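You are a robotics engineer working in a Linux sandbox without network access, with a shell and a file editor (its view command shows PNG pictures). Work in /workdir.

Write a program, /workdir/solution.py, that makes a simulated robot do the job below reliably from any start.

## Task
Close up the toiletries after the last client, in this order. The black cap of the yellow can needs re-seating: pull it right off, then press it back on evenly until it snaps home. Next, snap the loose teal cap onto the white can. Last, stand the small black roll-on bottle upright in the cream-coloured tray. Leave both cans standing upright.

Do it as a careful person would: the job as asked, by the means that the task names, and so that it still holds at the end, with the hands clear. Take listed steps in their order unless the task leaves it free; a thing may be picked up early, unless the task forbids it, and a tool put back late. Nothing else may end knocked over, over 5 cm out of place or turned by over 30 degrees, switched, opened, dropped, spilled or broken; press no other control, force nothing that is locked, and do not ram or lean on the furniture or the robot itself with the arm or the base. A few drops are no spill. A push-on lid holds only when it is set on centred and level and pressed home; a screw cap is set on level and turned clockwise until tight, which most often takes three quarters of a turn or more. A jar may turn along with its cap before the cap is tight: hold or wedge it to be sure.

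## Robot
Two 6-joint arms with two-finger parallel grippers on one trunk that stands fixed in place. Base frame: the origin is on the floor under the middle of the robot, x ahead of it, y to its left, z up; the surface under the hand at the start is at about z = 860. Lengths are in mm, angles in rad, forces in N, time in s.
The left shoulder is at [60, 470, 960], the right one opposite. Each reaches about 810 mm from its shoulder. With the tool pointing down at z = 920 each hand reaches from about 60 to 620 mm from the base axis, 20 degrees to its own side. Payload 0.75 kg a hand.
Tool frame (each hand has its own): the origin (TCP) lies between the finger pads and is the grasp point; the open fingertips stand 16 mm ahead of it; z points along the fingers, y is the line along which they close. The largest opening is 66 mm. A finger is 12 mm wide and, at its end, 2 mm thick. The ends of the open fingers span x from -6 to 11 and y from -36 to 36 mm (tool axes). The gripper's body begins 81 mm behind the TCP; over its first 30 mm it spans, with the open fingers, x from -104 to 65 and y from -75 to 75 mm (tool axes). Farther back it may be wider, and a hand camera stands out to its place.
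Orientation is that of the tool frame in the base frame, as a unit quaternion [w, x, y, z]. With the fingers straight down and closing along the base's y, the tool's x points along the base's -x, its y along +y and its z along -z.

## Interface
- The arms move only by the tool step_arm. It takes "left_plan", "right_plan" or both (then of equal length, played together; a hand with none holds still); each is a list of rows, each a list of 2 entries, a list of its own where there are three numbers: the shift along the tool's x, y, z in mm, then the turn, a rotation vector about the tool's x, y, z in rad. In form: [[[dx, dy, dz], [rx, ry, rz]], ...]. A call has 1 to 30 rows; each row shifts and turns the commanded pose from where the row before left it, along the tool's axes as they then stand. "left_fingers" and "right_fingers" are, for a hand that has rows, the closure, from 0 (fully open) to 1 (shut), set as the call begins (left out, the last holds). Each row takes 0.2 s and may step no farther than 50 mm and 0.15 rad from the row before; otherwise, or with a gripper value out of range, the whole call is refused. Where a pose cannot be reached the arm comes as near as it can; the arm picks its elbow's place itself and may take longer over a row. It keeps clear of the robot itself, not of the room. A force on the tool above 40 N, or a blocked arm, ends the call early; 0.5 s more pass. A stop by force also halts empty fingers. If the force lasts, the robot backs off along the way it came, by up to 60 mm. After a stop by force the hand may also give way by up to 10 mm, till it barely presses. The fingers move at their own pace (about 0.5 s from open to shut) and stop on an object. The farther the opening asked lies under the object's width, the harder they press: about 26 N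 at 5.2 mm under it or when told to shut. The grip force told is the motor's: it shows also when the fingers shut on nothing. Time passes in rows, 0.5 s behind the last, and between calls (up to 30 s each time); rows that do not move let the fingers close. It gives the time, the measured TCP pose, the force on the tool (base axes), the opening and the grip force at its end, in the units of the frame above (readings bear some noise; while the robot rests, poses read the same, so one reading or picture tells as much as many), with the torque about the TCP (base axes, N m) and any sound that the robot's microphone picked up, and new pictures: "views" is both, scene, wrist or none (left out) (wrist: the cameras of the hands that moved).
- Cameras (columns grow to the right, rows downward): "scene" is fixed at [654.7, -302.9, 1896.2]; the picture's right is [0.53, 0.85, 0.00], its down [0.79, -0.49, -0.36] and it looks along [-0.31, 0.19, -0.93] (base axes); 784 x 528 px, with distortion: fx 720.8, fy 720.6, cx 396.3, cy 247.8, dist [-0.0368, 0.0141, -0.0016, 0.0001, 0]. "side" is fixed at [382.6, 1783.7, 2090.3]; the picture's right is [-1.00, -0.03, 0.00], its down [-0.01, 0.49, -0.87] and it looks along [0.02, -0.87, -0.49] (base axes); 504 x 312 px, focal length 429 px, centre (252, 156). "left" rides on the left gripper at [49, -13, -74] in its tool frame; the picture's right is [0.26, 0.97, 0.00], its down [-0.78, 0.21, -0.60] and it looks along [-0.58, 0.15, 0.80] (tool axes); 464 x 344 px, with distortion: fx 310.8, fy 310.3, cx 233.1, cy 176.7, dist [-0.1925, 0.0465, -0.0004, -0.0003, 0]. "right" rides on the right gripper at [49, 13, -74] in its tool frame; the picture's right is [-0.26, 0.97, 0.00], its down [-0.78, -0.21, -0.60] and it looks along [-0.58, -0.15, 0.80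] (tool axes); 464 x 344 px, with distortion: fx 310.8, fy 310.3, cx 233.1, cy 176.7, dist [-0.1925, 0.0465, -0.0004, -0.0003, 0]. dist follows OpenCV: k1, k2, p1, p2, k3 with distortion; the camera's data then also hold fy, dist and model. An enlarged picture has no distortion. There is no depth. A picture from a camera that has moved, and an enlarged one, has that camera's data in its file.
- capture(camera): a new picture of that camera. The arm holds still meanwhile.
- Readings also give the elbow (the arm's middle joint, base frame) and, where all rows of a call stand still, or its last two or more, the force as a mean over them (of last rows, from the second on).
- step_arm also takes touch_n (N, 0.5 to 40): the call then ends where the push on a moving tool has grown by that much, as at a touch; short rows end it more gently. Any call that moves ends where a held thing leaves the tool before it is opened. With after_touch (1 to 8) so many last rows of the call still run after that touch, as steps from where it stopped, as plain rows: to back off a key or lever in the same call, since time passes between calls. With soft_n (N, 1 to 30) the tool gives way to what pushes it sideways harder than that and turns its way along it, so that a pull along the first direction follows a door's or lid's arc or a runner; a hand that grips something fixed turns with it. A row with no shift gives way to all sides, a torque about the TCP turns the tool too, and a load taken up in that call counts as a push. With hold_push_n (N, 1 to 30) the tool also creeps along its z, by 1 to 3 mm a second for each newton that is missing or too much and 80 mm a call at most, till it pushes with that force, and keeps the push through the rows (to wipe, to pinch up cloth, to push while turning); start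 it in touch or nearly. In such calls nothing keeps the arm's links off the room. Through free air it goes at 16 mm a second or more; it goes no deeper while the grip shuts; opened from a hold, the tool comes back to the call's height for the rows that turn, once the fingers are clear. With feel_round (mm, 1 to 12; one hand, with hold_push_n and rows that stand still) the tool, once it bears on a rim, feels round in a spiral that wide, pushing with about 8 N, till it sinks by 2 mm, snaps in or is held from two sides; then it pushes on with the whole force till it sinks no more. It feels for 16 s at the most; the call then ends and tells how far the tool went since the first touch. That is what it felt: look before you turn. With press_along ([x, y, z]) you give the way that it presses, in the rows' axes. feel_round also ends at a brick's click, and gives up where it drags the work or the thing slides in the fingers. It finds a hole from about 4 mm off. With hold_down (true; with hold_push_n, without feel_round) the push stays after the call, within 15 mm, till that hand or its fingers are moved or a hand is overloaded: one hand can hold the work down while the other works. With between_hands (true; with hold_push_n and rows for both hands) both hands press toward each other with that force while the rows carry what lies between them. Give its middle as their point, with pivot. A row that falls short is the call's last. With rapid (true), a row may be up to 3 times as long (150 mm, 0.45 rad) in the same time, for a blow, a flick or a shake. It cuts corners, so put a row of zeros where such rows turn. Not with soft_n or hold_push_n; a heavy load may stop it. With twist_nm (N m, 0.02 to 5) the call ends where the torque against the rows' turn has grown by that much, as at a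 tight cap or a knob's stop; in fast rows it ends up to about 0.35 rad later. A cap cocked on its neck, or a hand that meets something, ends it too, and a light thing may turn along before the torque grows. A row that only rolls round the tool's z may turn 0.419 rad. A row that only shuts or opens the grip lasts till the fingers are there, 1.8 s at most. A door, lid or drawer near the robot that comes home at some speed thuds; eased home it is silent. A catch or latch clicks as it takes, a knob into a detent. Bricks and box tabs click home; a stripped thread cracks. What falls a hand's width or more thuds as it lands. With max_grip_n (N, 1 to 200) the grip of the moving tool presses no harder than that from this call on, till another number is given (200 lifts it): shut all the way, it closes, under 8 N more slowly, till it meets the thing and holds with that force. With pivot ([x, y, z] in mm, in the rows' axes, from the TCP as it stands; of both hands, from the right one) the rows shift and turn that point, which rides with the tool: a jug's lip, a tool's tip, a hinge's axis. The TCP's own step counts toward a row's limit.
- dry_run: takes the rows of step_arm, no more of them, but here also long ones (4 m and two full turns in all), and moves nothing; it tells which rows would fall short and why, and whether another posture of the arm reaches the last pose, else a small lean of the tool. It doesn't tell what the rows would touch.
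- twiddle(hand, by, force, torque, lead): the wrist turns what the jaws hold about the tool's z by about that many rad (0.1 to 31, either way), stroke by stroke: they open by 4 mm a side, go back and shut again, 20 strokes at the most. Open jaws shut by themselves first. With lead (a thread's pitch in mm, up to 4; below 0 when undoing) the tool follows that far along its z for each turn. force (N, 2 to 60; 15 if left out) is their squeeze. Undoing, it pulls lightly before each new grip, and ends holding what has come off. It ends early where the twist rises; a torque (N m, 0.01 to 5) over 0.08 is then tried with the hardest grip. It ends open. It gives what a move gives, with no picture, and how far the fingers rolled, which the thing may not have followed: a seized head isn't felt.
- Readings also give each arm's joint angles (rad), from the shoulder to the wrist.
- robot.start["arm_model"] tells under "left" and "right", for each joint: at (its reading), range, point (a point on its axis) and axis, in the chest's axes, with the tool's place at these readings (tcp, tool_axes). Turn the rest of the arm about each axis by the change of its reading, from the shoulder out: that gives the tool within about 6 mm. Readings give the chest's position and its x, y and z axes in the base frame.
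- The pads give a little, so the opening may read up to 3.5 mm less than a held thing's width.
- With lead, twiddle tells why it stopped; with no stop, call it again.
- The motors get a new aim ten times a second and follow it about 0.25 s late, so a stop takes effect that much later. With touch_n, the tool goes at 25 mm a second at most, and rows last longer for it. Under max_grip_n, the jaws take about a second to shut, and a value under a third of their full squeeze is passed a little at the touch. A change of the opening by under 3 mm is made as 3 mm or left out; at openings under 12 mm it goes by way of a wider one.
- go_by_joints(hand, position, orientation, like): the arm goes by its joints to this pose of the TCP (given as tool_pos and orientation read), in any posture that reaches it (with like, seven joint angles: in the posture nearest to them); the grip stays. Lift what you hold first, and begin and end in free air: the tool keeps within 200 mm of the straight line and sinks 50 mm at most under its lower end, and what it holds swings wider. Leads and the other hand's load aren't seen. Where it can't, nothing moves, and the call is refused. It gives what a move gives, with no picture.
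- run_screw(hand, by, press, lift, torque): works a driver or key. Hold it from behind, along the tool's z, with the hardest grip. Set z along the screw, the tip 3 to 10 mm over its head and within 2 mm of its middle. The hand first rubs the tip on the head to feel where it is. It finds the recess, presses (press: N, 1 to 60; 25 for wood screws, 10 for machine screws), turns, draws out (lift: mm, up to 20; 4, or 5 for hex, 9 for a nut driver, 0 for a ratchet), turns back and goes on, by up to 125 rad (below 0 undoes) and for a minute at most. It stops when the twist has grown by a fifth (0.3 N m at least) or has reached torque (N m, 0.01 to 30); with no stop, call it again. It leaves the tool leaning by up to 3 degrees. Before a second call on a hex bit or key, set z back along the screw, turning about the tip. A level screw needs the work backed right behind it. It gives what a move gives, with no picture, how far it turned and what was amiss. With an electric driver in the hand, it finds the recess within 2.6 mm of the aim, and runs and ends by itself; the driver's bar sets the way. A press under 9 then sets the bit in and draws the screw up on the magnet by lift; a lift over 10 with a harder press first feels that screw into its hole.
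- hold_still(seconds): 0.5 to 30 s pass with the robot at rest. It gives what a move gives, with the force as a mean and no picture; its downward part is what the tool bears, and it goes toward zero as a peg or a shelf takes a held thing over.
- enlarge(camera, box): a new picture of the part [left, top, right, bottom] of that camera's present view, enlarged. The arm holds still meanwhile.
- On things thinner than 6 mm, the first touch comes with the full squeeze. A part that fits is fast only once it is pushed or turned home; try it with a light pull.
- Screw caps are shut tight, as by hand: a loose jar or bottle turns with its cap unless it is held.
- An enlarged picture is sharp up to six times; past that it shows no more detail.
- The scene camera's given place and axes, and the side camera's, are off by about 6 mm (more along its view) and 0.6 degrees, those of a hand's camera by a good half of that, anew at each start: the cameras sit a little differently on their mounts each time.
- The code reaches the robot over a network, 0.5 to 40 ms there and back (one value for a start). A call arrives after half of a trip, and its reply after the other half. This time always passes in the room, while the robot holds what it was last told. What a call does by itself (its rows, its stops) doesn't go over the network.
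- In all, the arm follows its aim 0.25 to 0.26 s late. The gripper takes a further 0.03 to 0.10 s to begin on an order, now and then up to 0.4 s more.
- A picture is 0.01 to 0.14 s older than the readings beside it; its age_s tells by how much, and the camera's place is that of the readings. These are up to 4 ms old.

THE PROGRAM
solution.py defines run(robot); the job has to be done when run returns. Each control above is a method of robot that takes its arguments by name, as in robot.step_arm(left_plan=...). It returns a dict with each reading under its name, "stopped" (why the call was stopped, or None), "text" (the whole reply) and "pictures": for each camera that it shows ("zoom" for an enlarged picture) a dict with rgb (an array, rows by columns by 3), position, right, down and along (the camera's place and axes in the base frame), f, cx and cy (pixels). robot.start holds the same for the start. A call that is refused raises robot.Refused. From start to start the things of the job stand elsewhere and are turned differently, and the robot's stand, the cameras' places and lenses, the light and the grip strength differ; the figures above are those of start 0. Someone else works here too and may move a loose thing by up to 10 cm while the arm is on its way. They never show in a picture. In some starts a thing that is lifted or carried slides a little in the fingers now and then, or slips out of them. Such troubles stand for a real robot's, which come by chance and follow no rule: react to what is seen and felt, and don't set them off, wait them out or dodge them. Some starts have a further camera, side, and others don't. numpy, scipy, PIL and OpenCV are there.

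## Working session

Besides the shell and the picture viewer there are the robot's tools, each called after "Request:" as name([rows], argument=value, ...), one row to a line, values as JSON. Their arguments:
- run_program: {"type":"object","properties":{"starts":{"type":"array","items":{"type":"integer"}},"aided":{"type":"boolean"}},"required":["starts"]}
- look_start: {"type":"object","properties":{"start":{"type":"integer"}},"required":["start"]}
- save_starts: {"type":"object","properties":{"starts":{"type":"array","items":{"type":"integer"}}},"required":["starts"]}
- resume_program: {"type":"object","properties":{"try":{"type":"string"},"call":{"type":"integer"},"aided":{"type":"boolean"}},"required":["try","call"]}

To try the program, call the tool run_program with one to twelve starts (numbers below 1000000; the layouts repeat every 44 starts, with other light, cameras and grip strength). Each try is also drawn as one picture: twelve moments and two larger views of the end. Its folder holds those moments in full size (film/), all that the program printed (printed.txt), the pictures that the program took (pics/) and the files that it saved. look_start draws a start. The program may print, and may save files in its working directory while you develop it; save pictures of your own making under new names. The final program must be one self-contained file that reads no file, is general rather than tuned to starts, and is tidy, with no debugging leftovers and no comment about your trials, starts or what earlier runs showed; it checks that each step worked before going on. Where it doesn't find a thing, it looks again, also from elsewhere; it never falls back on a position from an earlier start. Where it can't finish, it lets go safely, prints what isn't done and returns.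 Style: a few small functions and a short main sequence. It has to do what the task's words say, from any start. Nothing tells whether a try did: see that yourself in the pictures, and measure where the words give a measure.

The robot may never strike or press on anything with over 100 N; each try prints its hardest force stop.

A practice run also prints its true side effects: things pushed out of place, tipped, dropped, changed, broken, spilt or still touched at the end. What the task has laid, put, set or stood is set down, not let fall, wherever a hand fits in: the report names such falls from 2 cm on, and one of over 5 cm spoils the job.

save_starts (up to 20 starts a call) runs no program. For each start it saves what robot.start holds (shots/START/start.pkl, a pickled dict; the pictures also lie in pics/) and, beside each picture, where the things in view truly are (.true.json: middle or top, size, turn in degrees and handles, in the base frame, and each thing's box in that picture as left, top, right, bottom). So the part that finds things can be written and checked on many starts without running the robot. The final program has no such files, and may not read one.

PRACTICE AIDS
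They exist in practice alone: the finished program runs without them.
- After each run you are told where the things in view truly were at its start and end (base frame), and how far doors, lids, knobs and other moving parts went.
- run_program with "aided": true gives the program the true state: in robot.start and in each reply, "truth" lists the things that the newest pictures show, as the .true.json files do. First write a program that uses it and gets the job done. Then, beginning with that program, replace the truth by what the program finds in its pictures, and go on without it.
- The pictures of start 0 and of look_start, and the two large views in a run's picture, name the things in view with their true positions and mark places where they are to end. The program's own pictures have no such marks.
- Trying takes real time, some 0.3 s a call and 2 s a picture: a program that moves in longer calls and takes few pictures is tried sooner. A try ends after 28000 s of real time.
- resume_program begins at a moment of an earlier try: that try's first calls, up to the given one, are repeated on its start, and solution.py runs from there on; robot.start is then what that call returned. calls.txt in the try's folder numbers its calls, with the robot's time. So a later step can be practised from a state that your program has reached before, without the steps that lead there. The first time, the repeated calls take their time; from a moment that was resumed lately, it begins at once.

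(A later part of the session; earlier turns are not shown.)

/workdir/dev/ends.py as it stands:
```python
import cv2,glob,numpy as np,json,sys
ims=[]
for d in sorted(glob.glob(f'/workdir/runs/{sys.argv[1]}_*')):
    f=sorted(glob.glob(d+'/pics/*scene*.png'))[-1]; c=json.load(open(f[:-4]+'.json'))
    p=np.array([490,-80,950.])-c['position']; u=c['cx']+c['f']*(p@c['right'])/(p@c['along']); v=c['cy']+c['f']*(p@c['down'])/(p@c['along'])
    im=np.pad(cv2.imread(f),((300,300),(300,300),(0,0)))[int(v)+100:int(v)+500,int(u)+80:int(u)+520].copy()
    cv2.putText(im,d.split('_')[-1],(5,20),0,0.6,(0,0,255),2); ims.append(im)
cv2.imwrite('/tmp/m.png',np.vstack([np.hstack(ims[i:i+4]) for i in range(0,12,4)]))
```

View /tmp/m.png

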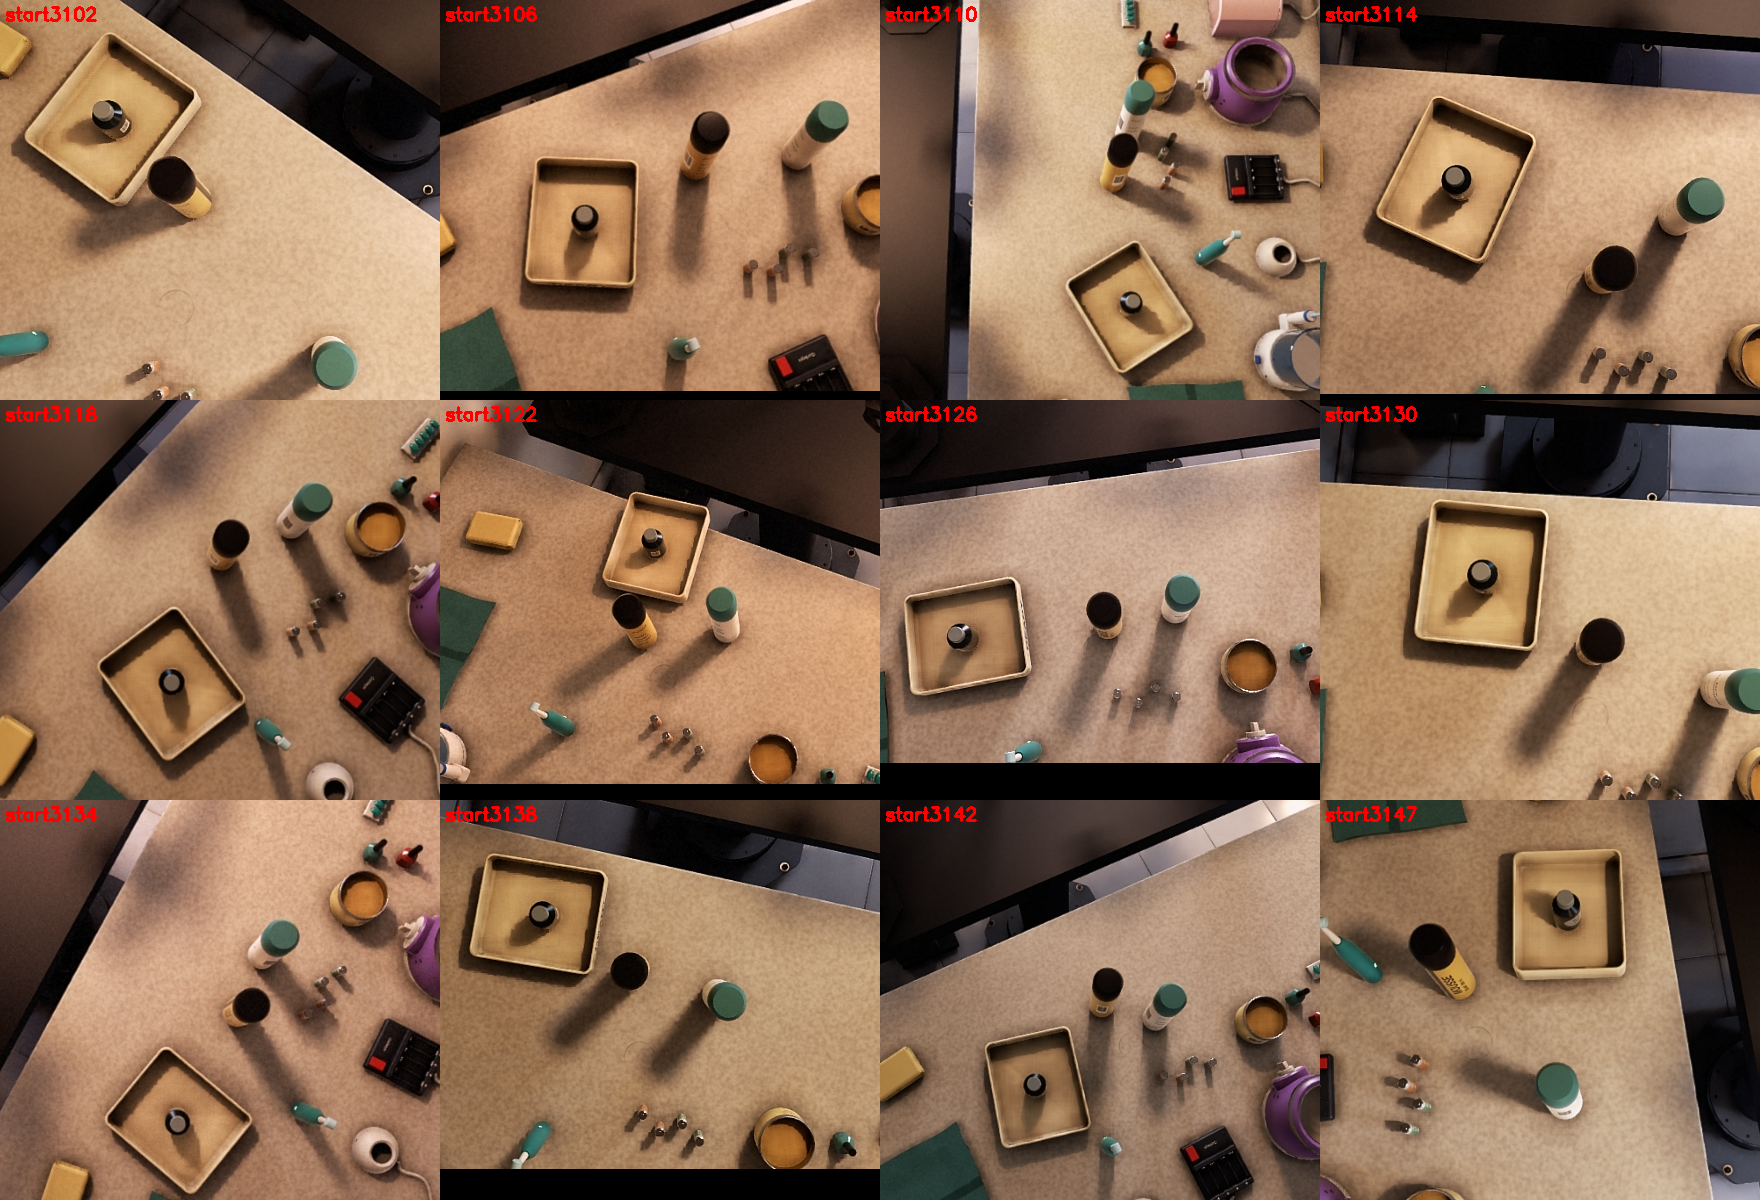

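View /workdir/runs/043_start3134/film.png

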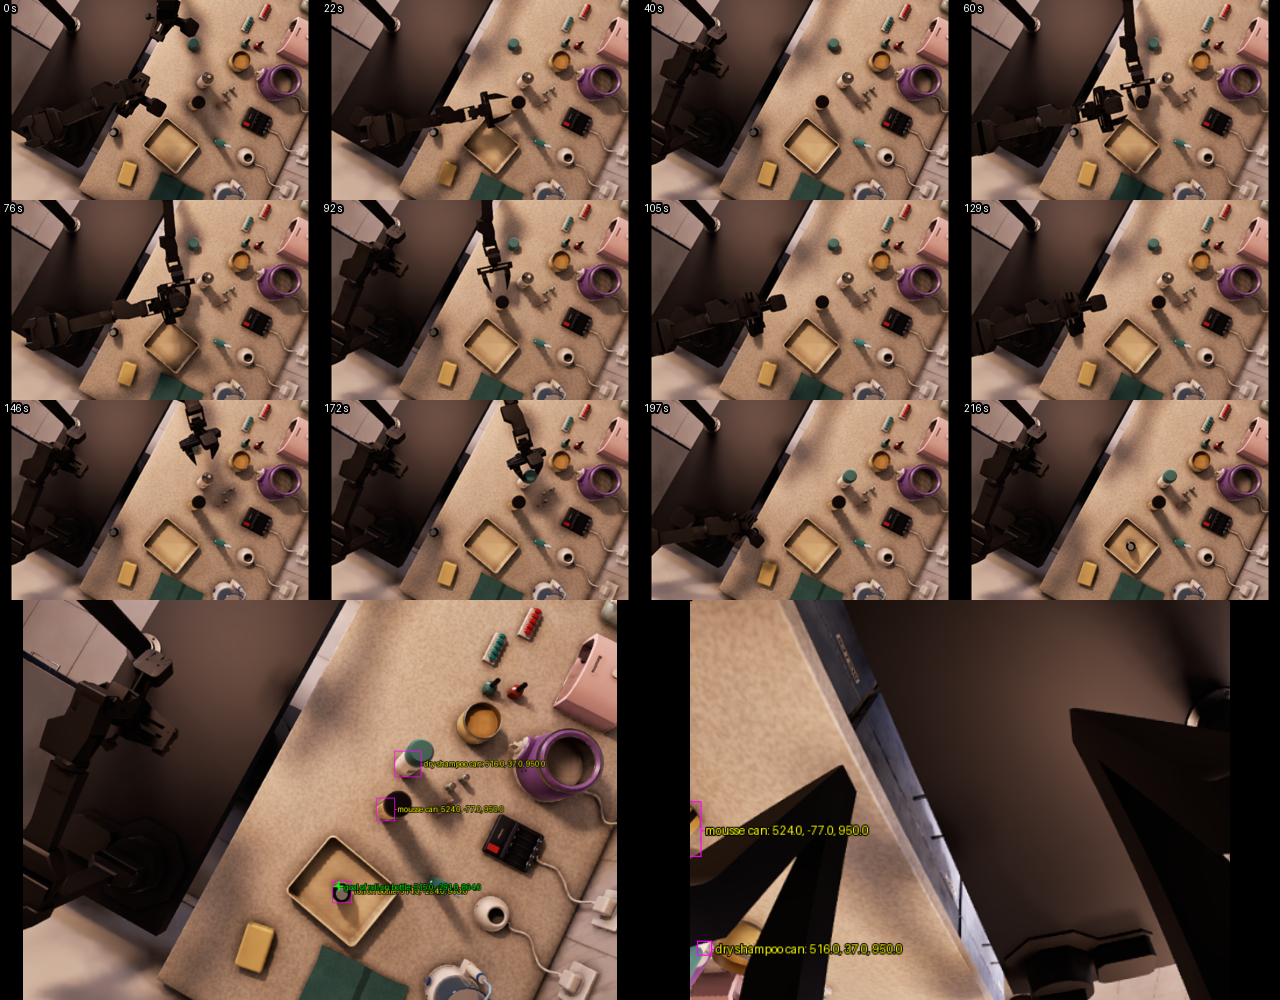

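Request:
run_program(starts=[4400,4404,4408,4412,4416,4420,4424,4428,4432,4436,4440,4409])

```text
start 4400: the program ran to its end; ended at 217 s after 152 calls; force stops 0; side effects: none; picture: runs/044_start4400/film.png
truly, at the start (base frame, mm): mousse can middle [574.0, -105.0, 950.0], turned 141.0 degrees; dry shampoo can middle [540.0, 73.0, 950.0], turned -65.0 degrees; roll on bottle middle [465.0, -360.0, 904.0], turned 82.0 degrees; sorting tray top [395.0, -156.0, 864.0], turned 103.0 degrees; bath sponge middle [400.0, -450.0, 876.0]; dry shampoo cap middle [390.0, 230.0, 884.0], turned -90.0 degrees; sorting tray middle [395.0, -156.0, 882.0], turned 103.0 degrees; mousse cap middle [574.0, -105.0, 1035.0], turned 141.0 degrees; glass cloth middle [652.0, -482.0, 863.0], its own corners [[534.0, -376.0, 863.0], [544.0, -593.0, 863.0], [763.0, -584.0, 863.0], [754.0, -367.0, 863.0]], 100% lying open; rechargeable battery middle [630.0, 88.0, 885.0], turned -90.0 degrees; rechargeable battery middle [630.0, 24.0, 885.0], turned -90.0 degrees
truly, at the end (base frame, mm): mousse can middle [573.0, -104.0, 950.0], turned 142.0 degrees; dry shampoo can middle [540.0, 73.0, 950.0], turned -65.0 degrees; roll on bottle middle [399.0, -159.0, 908.0], turned 120.0 degrees; sorting tray top [395.0, -156.0, 864.0], turned 103.0 degrees; sorting tray middle [395.0, -156.0, 882.0], turned 103.0 degrees
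truly, parts that move: water flosser switch turns from 0 (shut) to 20 (open) degrees: -0 at the start, -0 to -0 on the way, -0 at the end; battery charger switch turns from 0 (shut) to 20 (open) degrees: 0 at the start, 0 to 0 on the way, 0 at the end; charger contact spring slides from 0 (shut) to 5 (open) mm: -0 at the start, -0 to -0 on the way, -0 at the end; wax warmer dial turns from 0 (shut) to 240 (open) degrees: 0 at the start, 0 to 0 on the way, 0 at the end
All done

start 4404: the program ran to its end; ended at 151 s after 123 calls; force stops 0; side effects: none; picture: runs/044_start4404/film.png
truly, at the start (base frame, mm): mousse can middle [476.0, 21.0, 950.0], turned 56.0 degrees; dry shampoo can middle [575.0, 84.0, 950.0], turned 6.0 degrees; roll on bottle middle [351.0, -544.0, 904.0], turned 45.0 degrees; sorting tray top [384.0, -277.0, 864.0], turned -103.0 degrees; mousse cap middle [476.0, 21.0, 1035.0], turned 56.0 degrees; dry shampoo cap middle [440.0, 180.0, 884.0], turned -90.0 degrees; sorting tray middle [384.0, -277.0, 882.0], turned -103.0 degrees
truly, at the end (base frame, mm): mousse can middle [475.0, 20.0, 950.0], turned 56.0 degrees; dry shampoo can middle [574.0, 84.0, 950.0], turned 5.0 degrees; roll on bottle middle [392.0, -284.0, 908.0], turned 89.0 degrees; sorting tray top [384.0, -277.0, 864.0], turned -103.0 degrees; sorting tray middle [384.0, -277.0, 882.0], turned -103.0 degrees
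truly, parts that move: battery charger switch turns from 0 (shut) to 20 (open) degrees: 0 at the start, 0 to 0 on the way, 0 at the end; wax warmer dial turns from 0 (shut) to 240 (open) degrees: 0 at the start, 0 to 0 on the way, 0 at the end; charger contact spring slides from 0 (shut) to 5 (open) mm: -0 at the start, -0 to -0 on the way, -0 at the end; lipstick drawer slides from 0 (shut) to 400 (open) mm: 0 at the start, 0 to 0 on the way, 0 at the end; water flosser switch turns from 0 (shut) to 20 (open) degrees: -0 at the start, -0 to -0 on the way, -0 at the end
All done

start 4408: the program ran to its end; ended at 145 s after 119 calls; force stops 0; side effects: none; picture: runs/044_start4408/film.png
truly, at the start (base frame, mm): mousse can middle [418.0, -55.0, 950.0], turned 1.0 degrees; dry shampoo can middle [464.0, 66.0, 950.0], turned 111.0 degrees; roll on bottle middle [319.0, -400.0, 904.0], turned -127.0 degrees; sorting tray top [497.0, -287.0, 864.0], turned 43.0 degrees; mousse cap middle [418.0, -55.0, 1035.0], turned 1.0 degrees; dry shampoo cap middle [390.0, 130.0, 884.0], turned -90.0 degrees; sorting tray middle [497.0, -287.0, 882.0], turned 43.0 degrees; wax tin middle [620.0, 150.0, 895.0], turned -90.0 degrees; rechargeable battery middle [630.0, -12.0, 885.0], turned -90.0 degrees; bath sponge middle [400.0, -550.0, 876.0]
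truly, at the end (base frame, mm): mousse can middle [421.0, -56.0, 950.0], turned 0.0 degrees; dry shampoo can middle [464.0, 66.0, 950.0], turned 111.0 degrees; roll on bottle middle [499.0, -287.0, 908.0], turned -119.0 degrees; sorting tray top [497.0, -287.0, 864.0], turned 43.0 degrees; mousse cap middle [421.0, -56.0, 1035.0], turned 0.0 degrees; dry shampoo cap middle [464.0, 66.0, 1035.0], turned -68.0 degrees
truly, parts that move: wax warmer dial turns from 0 (shut) to 240 (open) degrees: 0 at the start, 0 to 0 on the way, 0 at the end; battery charger switch turns from 0 (shut) to 20 (open) degrees: 0 at the start, 0 to 0 on the way, 0 at the end; water flosser switch turns from 0 (shut) to 20 (open) degrees: -0 at the start, -0 to -0 on the way, -0 at the end
All done

start 4412: the program ran to its end; ended at 283 s after 199 calls; force stops 0; side effects: none; picture: runs/044_start4412/film.png
truly, at the start (base frame, mm): mousse can middle [605.0, -94.0, 950.0], turned 41.0 degrees; dry shampoo can middle [582.0, 49.0, 950.0], turned 36.0 degrees; roll on bottle middle [321.0, -492.0, 904.0], turned 78.0 degrees; sorting tray top [581.0, -359.0, 864.0], turned -85.0 degrees; dry shampoo cap middle [440.0, 130.0, 884.0], turned -90.0 degrees; mousse cap middle [605.0, -94.0, 1035.0], turned 41.0 degrees; sorting tray middle [581.0, -359.0, 882.0], turned -85.0 degrees
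truly, at the end (base frame, mm): mousse can middle [606.0, -92.0, 950.0], turned 41.0 degrees; dry shampoo can middle [582.0, 46.0, 950.0], turned 34.0 degrees; roll on bottle middle [582.0, -354.0, 908.0], turned 175.0 degrees; sorting tray top [581.0, -359.0, 864.0], turned -85.0 degrees
truly, parts that move: battery charger switch turns from 0 (shut) to 20 (open) degrees: 0 at the start, 0 to 0 on the way, 0 at the end; wax warmer dial turns from 0 (shut) to 240 (open) degrees: 0 at the start, 0 to 0 on the way, 0 at the end; charger contact spring slides from 0 (shut) to 5 (open) mm: -0 at the start, -0 to -0 on the way, -0 at the end; lipstick drawer slides from 0 (shut) to 400 (open) mm: 0 at the start, 0 to 0 on the way, 0 at the end; water flosser switch turns from 0 (shut) to 20 (open) degrees: -0 at the start, -0 to -0 on the way, -0 at the end
All done

start 4416: the program ran to its end; ended at 143 s after 115 calls; force stops 0; side effects: none; picture: runs/044_start4416/film.png
truly, at the start (base frame, mm): mousse can middle [442.0, -107.0, 950.0], turned 88.0 degrees; dry shampoo can middle [408.0, 90.0, 950.0], turned 79.0 degrees; roll on bottle middle [315.0, -446.0, 904.0], turned 36.0 degrees; sorting tray top [328.0, -267.0, 864.0], turned -170.0 degrees; mousse cap middle [442.0, -107.0, 1035.0], turned 88.0 degrees; sorting tray middle [328.0, -267.0, 882.0], turned -170.0 degrees; dry shampoo cap middle [390.0, 180.0, 884.0], turned -90.0 degrees; bath sponge middle [400.0, -500.0, 876.0]; teal gel nail stand middle [580.0, 400.0, 873.0], turned -90.0 degrees; pumice stone middle [580.0, 640.0, 872.0], turned -75.0 degrees; red gel nail stand middle [630.0, 500.0, 873.0], turned -90.0 degrees
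truly, at the end (base frame, mm): mousse can middle [442.0, -109.0, 950.0], turned 87.0 degrees; dry shampoo can middle [409.0, 91.0, 950.0], turned 79.0 degrees; roll on bottle middle [334.0, -263.0, 908.0], turned -18.0 degrees; sorting tray top [328.0, -267.0, 864.0], turned -170.0 degrees; dry shampoo cap middle [409.0, 91.0, 1035.0], turned -77.0 degrees; sorting tray middle [328.0, -267.0, 882.0], turned -170.0 degrees; mousse cap middle [442.0, -109.0, 1035.0], turned 88.0 degrees
truly, parts that move: battery charger switch turns from 0 (shut) to 20 (open) degrees: 0 at the start, 0 to 0 on the way, 0 at the end; charger contact spring slides from 0 (shut) to 5 (open) mm: -0 at the start, -0 to -0 on the way, -0 at the end; wax warmer dial turns from 0 (shut) to 240 (open) degrees: 0 at the start, 0 to 0 on the way, 0 at the end
All done

start 4420: the program ran to its end; ended at 334 s after 202 calls; force stops 0; side effects: none; picture: runs/044_start4420/film.png
truly, at the start (base frame, mm): mousse can middle [663.0, 47.0, 950.0], turned -26.0 degrees; dry shampoo can middle [650.0, 158.0, 950.0], turned -116.0 degrees; roll on bottle middle [409.0, -408.0, 904.0], turned 127.0 degrees; sorting tray top [639.0, -191.0, 864.0], turned -173.0 degrees; bath sponge middle [500.0, -450.0, 876.0]; dry shampoo cap middle [490.0, 230.0, 884.0], turned -90.0 degrees; mousse cap middle [663.0, 47.0, 1035.0], turned -26.0 degrees
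truly, at the end (base frame, mm): mousse can middle [668.0, 50.0, 950.0], turned -23.0 degrees; dry shampoo can middle [651.0, 157.0, 950.0], turned -116.0 degrees; roll on bottle middle [648.0, -194.0, 908.0], turned 155.0 degrees; sorting tray top [639.0, -191.0, 864.0], turned -173.0 degrees
truly, parts that move: wax warmer dial turns from 0 (shut) to 240 (open) degrees: 0 at the start, 0 to 0 on the way, 0 at the end; charger contact spring slides from 0 (shut) to 5 (open) mm: -0 at the start, -0 to -0 on the way, -0 at the end; battery charger switch turns from 0 (shut) to 20 (open) degrees: 0 at the start, 0 to 0 on the way, 0 at the end; lipstick drawer slides from 0 (shut) to 400 (open) mm: 0 at the start, 0 to 0 on the way, 0 at the end; water flosser switch turns from 0 (shut) to 20 (open) degrees: -0 at the start, -0 to -0 on the way, -0 at the end
All done

start 4424: the program ran to its end; ended at 151 s after 116 calls; force stops 0; side effects: none; picture: runs/044_start4424/film.png
truly, at the start (base frame, mm): mousse can middle [460.0, -141.0, 950.0], turned -13.0 degrees; dry shampoo can middle [573.0, 56.0, 950.0], turned 2.0 degrees; roll on bottle middle [316.0, -445.0, 904.0], turned 68.0 degrees; sorting tray top [464.0, -287.0, 864.0], turned -86.0 degrees; mousse cap middle [460.0, -141.0, 1035.0], turned -13.0 degrees; sorting tray middle [464.0, -287.0, 882.0], turned -86.0 degrees; dry shampoo cap middle [440.0, 180.0, 884.0], turned -90.0 degrees; bath sponge middle [450.0, -500.0, 876.0]; teal gel nail stand middle [630.0, 400.0, 873.0], turned -90.0 degrees
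truly, at the end (base frame, mm): mousse can middle [464.0, -141.0, 950.0], turned -12.0 degrees; dry shampoo can middle [572.0, 58.0, 950.0], turned 2.0 degrees; roll on bottle middle [475.0, -291.0, 908.0], turned 95.0 degrees; sorting tray top [464.0, -287.0, 864.0], turned -86.0 degrees; mousse cap middle [464.0, -141.0, 1035.0], turned -13.0 degrees
truly, parts that move: battery charger switch turns from 0 (shut) to 20 (open) degrees: 0 at the start, 0 to 0 on the way, 0 at the end; wax warmer dial turns from 0 (shut) to 240 (open) degrees: 0 at the start, 0 to 0 on the way, 0 at the end; charger contact spring slides from 0 (shut) to 5 (open) mm: -0 at the start, -0 to -0 on the way, -0 at the end; lipstick drawer slides from 0 (shut) to 400 (open) mm: 0 at the start, 0 to 0 on the way, 0 at the end; water flosser switch turns from 0 (shut) to 20 (open) degrees: -0 at the start, -0 to -0 on the way, -0 at the end
All done

start 4428: the program ran to its end; ended at 234 s after 162 calls; force stops 0; side effects: none; picture: runs/044_start4428/film.png
truly, at the start (base frame, mm): mousse can middle [537.0, -92.0, 950.0], turned 163.0 degrees; dry shampoo can middle [451.0, -29.0, 950.0], turned 68.0 degrees; roll on bottle middle [301.0, -357.0, 904.0], turned -172.0 degrees; sorting tray top [508.0, -268.0, 864.0], turned 163.0 degrees; mousse cap middle [537.0, -92.0, 1035.0], turned 163.0 degrees; sorting tray middle [508.0, -268.0, 882.0], turned 163.0 degrees; dry shampoo cap middle [390.0, 180.0, 884.0], turned -90.0 degrees; teal gel nail stand middle [580.0, 400.0, 873.0], turned -90.0 degrees; bath sponge middle [400.0, -500.0, 876.0]; pumice stone middle [580.0, 640.0, 872.0], turned -75.0 degrees; red gel nail stand middle [630.0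, 500.0, 873.0], turned -90.0 degrees; nail polish bottle middle [610.0, 300.0, 896.0], turned -70.0 degrees
truly, at the end (base frame, mm): mousse can middle [538.0, -93.0, 950.0], turned 163.0 degrees; dry shampoo can middle [453.0, -29.0, 950.0], turned 68.0 degrees; roll on bottle middle [513.0, -268.0, 908.0], turned -173.0 degrees; dry shampoo cap middle [453.0, -29.0, 1035.0], turned -80.0 degrees
truly, parts that move: wax warmer dial turns from 0 (shut) to 240 (open) degrees: 0 at the start, 0 to 0 on the way, 0 at the end; battery charger switch turns from 0 (shut) to 20 (open) degrees: 0 at the start, 0 to 0 on the way, 0 at the end; charger contact spring slides from 0 (shut) to 5 (open) mm: -0 at the start, -0 to -0 on the way, -0 at the end; lipstick drawer slides from 0 (shut) to 400 (open) mm: 0 at the start, 0 to 0 on the way, 0 at the end; water flosser switch turns from 0 (shut) to 20 (open) degrees: -0 at the start, -0 to -0 on the way, -0 at the end
All done

start 4432: the program ran to its end; ended at 228 s after 154 calls; force stops 0; side effects: none; picture: runs/044_start4432/film.png
truly, at the start (base frame, mm): mousse can middle [564.0, -127.0, 950.0], turned 7.0 degrees; dry shampoo can middle [508.0, 71.0, 950.0], turned 177.0 degrees; roll on bottle middle [324.0, -423.0, 904.0], turned 127.0 degrees; sorting tray top [358.0, -183.0, 864.0], turned 2.0 degrees; bath sponge middle [450.0, -450.0, 876.0]; sorting tray middle [358.0, -183.0, 882.0], turned 2.0 degrees; dry shampoo cap middle [440.0, 230.0, 884.0], turned -90.0 degrees; mousse cap middle [564.0, -127.0, 1035.0], turned 7.0 degrees; teal gel nail stand middle [630.0, 450.0, 873.0], turned -90.0 degrees; glass cloth middle [702.0, -482.0, 863.0], its own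 corners [[584.0, -376.0, 863.0], [594.0, -593.0, 863.0], [813.0, -584.0, 863.0], [804.0, -367.0, 863.0]], 100% lying open
truly, at the end (base frame, mm): mousse can middle [565.0, -127.0, 950.0], turned 7.0 degrees; dry shampoo can middle [508.0, 70.0, 950.0], turned 178.0 degrees; roll on bottle middle [366.0, -188.0, 908.0], turned 161.0 degrees; sorting tray top [358.0, -183.0, 864.0], turned 2.0 degrees; sorting tray middle [358.0, -183.0, 882.0], turned 2.0 degrees
truly, parts that move: water flosser switch turns from 0 (shut) to 20 (open) degrees: -0 at the start, -0 to -0 on the way, -0 at the end; battery charger switch turns from 0 (shut) to 20 (open) degrees: 0 at the start, 0 to 0 on the way, 0 at the end; wax warmer dial turns from 0 (shut) to 240 (open) degrees: 0 at the start, 0 to 0 on the way, 0 at the end; lipstick drawer slides from 0 (shut) to 400 (open) mm: 0 at the start, 0 to 0 on the way, 0 at the end
All done

start 4436: the program ran to its end; ended at 316 s after 206 calls; force stops 0; side effects: none; picture: runs/044_start4436/film.png
truly, at the start (base frame, mm): mousse can middle [582.0, -176.0, 950.0], turned -155.0 degrees; dry shampoo can middle [510.0, -6.0, 950.0], turned -3.0 degrees; roll on bottle middle [520.0, -430.0, 904.0], turned 157.0 degrees; sorting tray top [378.0, -259.0, 864.0], turned 180.0 degrees; sorting tray middle [378.0, -259.0, 882.0], turned 180.0 degrees; mousse cap middle [582.0, -176.0, 1035.0], turned -155.0 degrees; dry shampoo cap middle [440.0, 180.0, 884.0], turned -90.0 degrees; bath sponge middle [450.0, -500.0, 876.0]; teal gel nail stand middle [630.0, 400.0, 873.0], turned -90.0 degrees
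truly, at the end (base frame, mm): mousse can middle [586.0, -175.0, 950.0], turned -156.0 degrees; dry shampoo can middle [511.0, -8.0, 950.0], turned -1.0 degrees; roll on bottle middle [384.0, -256.0, 908.0], turned 174.0 degrees; sorting tray top [378.0, -259.0, 864.0], turned 180.0 degrees; sorting tray middle [378.0, -259.0, 882.0], turned 180.0 degrees
truly, parts that move: water flosser switch turns from 0 (shut) to 20 (open) degrees: -0 at the start, -0 to -0 on the way, -0 at the end; battery charger switch turns from 0 (shut) to 20 (open) degrees: 0 at the start, 0 to 0 on the way, 0 at the end; charger contact spring slides from 0 (shut) to 5 (open) mm: -0 at the start, -0 to -0 on the way, -0 at the end; wax warmer dial turns from 0 (shut) to 240 (open) degrees: 0 at the start, 0 to 0 on the way, 0 at the end
All done

start 4440: the program ran to its end; ended at 236 s after 163 calls; force stops 0; side effects: none; picture: runs/044_start4440/film.png
truly, at the start (base frame, mm): mousse can middle [536.0, -63.0, 950.0], turned -136.0 degrees; dry shampoo can middle [455.0, 72.0, 950.0], turned 73.0 degrees; roll on bottle middle [340.0, -544.0, 904.0], turned 83.0 degrees; sorting tray top [387.0, -268.0, 864.0], turned -8.0 degrees; sorting tray middle [387.0, -268.0, 882.0], turned -8.0 degrees; mousse cap middle [536.0, -63.0, 1035.0], turned -136.0 degrees; dry shampoo cap middle [440.0, 180.0, 884.0], turned -90.0 degrees; bath sponge middle [450.0, -500.0, 876.0]
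truly, at the end (base frame, mm): mousse can middle [538.0, -61.0, 950.0], turned -137.0 degrees; dry shampoo can middle [453.0, 71.0, 950.0], turned 73.0 degrees; roll on bottle middle [399.0, -269.0, 908.0], turned 129.0 degrees; sorting tray top [387.0, -268.0, 864.0], turned -8.0 degrees; dry shampoo cap middle [453.0, 71.0, 1035.0], turned -77.0 degrees; sorting tray middle [387.0, -268.0, 882.0], turned -8.0 degrees
truly, parts that move: battery charger switch turns from 0 (shut) to 20 (open) degrees: 0 at the start, 0 to 0 on the way, 0 at the end; wax warmer dial turns from 0 (shut) to 240 (open) degrees: 0 at the start, 0 to 0 on the way, 0 at the end; charger contact spring slides from 0 (shut) to 5 (open) mm: -0 at the start, -0 to -0 on the way, -0 at the end; lipstick drawer slides from 0 (shut) to 400 (open) mm: 0 at the start, 0 to 0 on the way, 0 at the end; water flosser switch turns from 0 (shut) to 20 (open) degrees: -0 at the start, -0 to -0 on the way, -0 at the end
All done

start 4409: the program ran to its end; ended at 249 s after 161 calls; force stops 0; side effects: none; picture: runs/044_start4409/film.png
truly, at the start (base frame, mm): mousse can middle [591.0, -56.0, 950.0], turned 23.0 degrees; dry shampoo can middle [472.0, 71.0, 950.0], turned -96.0 degrees; roll on bottle middle [315.0, -544.0, 904.0], turned 147.0 degrees; sorting tray top [381.0, -252.0, 864.0], turned -160.0 degrees; sorting tray middle [381.0, -252.0, 882.0], turned -160.0 degrees; mousse cap middle [591.0, -56.0, 1035.0], turned 23.0 degrees; dry shampoo cap middle [440.0, 180.0, 884.0], turned -90.0 degrees
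truly, at the end (base frame, mm): mousse can middle [590.0, -60.0, 950.0], turned 24.0 degrees; dry shampoo can middle [471.0, 70.0, 950.0], turned -96.0 degrees; roll on bottle middle [387.0, -250.0, 908.0], turned -144.0 degrees; sorting tray top [381.0, -252.0, 864.0], turned -160.0 degrees; dry shampoo cap middle [471.0, 70.0, 1035.0], turned -73.0 degrees; sorting tray middle [381.0, -252.0, 882.0], turned -160.0 degrees
truly, parts that move: battery charger switch turns from 0 (shut) to 20 (open) degrees: 0 at the start, 0 to 0 on the way, 0 at the end; wax warmer dial turns from 0 (shut) to 240 (open) degrees: 0 at the start, 0 to 0 on the way, 0 at the end; charger contact spring slides from 0 (shut) to 5 (open) mm: -0 at the start, -0 to -0 on the way, -0 at the end; lipstick drawer slides from 0 (shut) to 400 (open) mm: 0 at the start, 0 to 0 on the way, 0 at the end
All done
```

```bash
cd /workdir; python3 dev/ends.py 044; md5sum solution.py; cat runs/04[34]_*/printed.txt | sort | uniq -c
```

```text
4826623010d5aabca50ad50476e0db75  solution.py
     24 All done
      1 Setback: the teal cap may have been moved
      1 Setback: the white can may have been moved
```

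View /tmp/m.png

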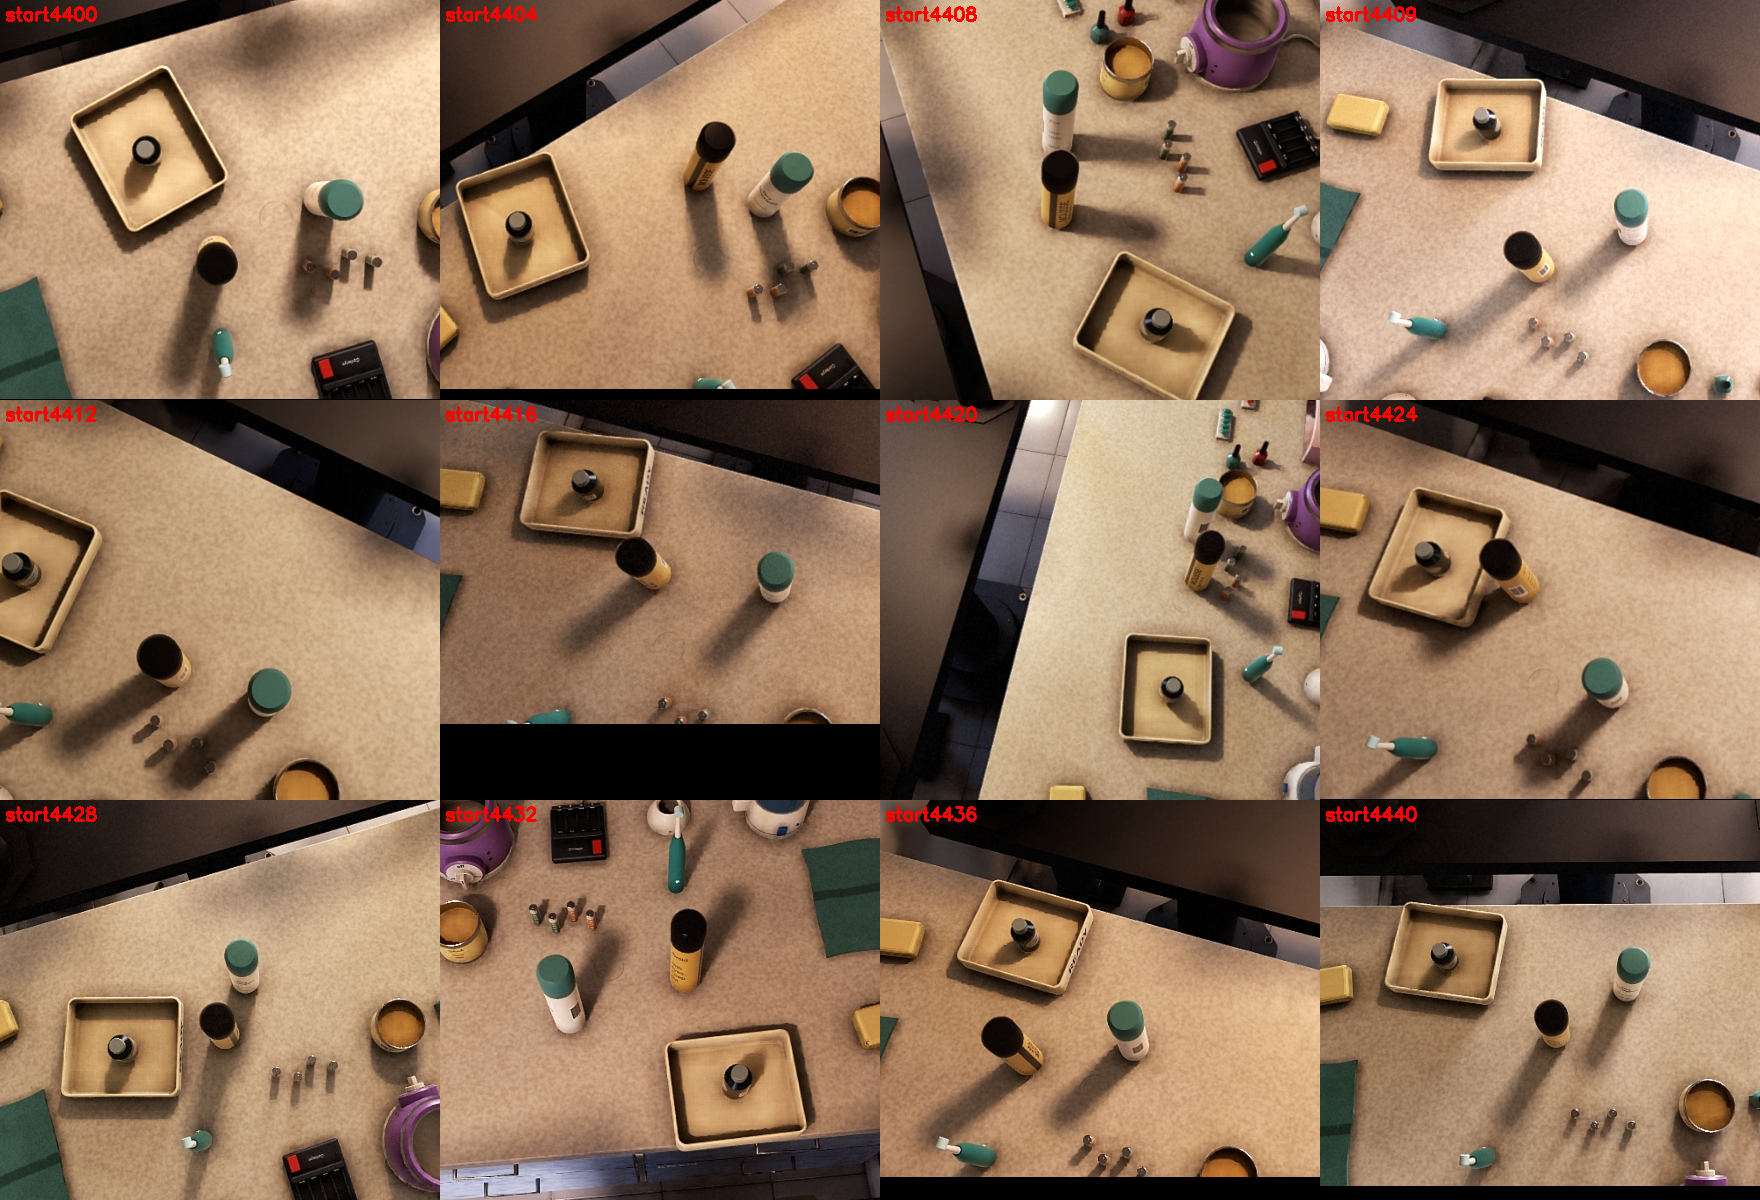

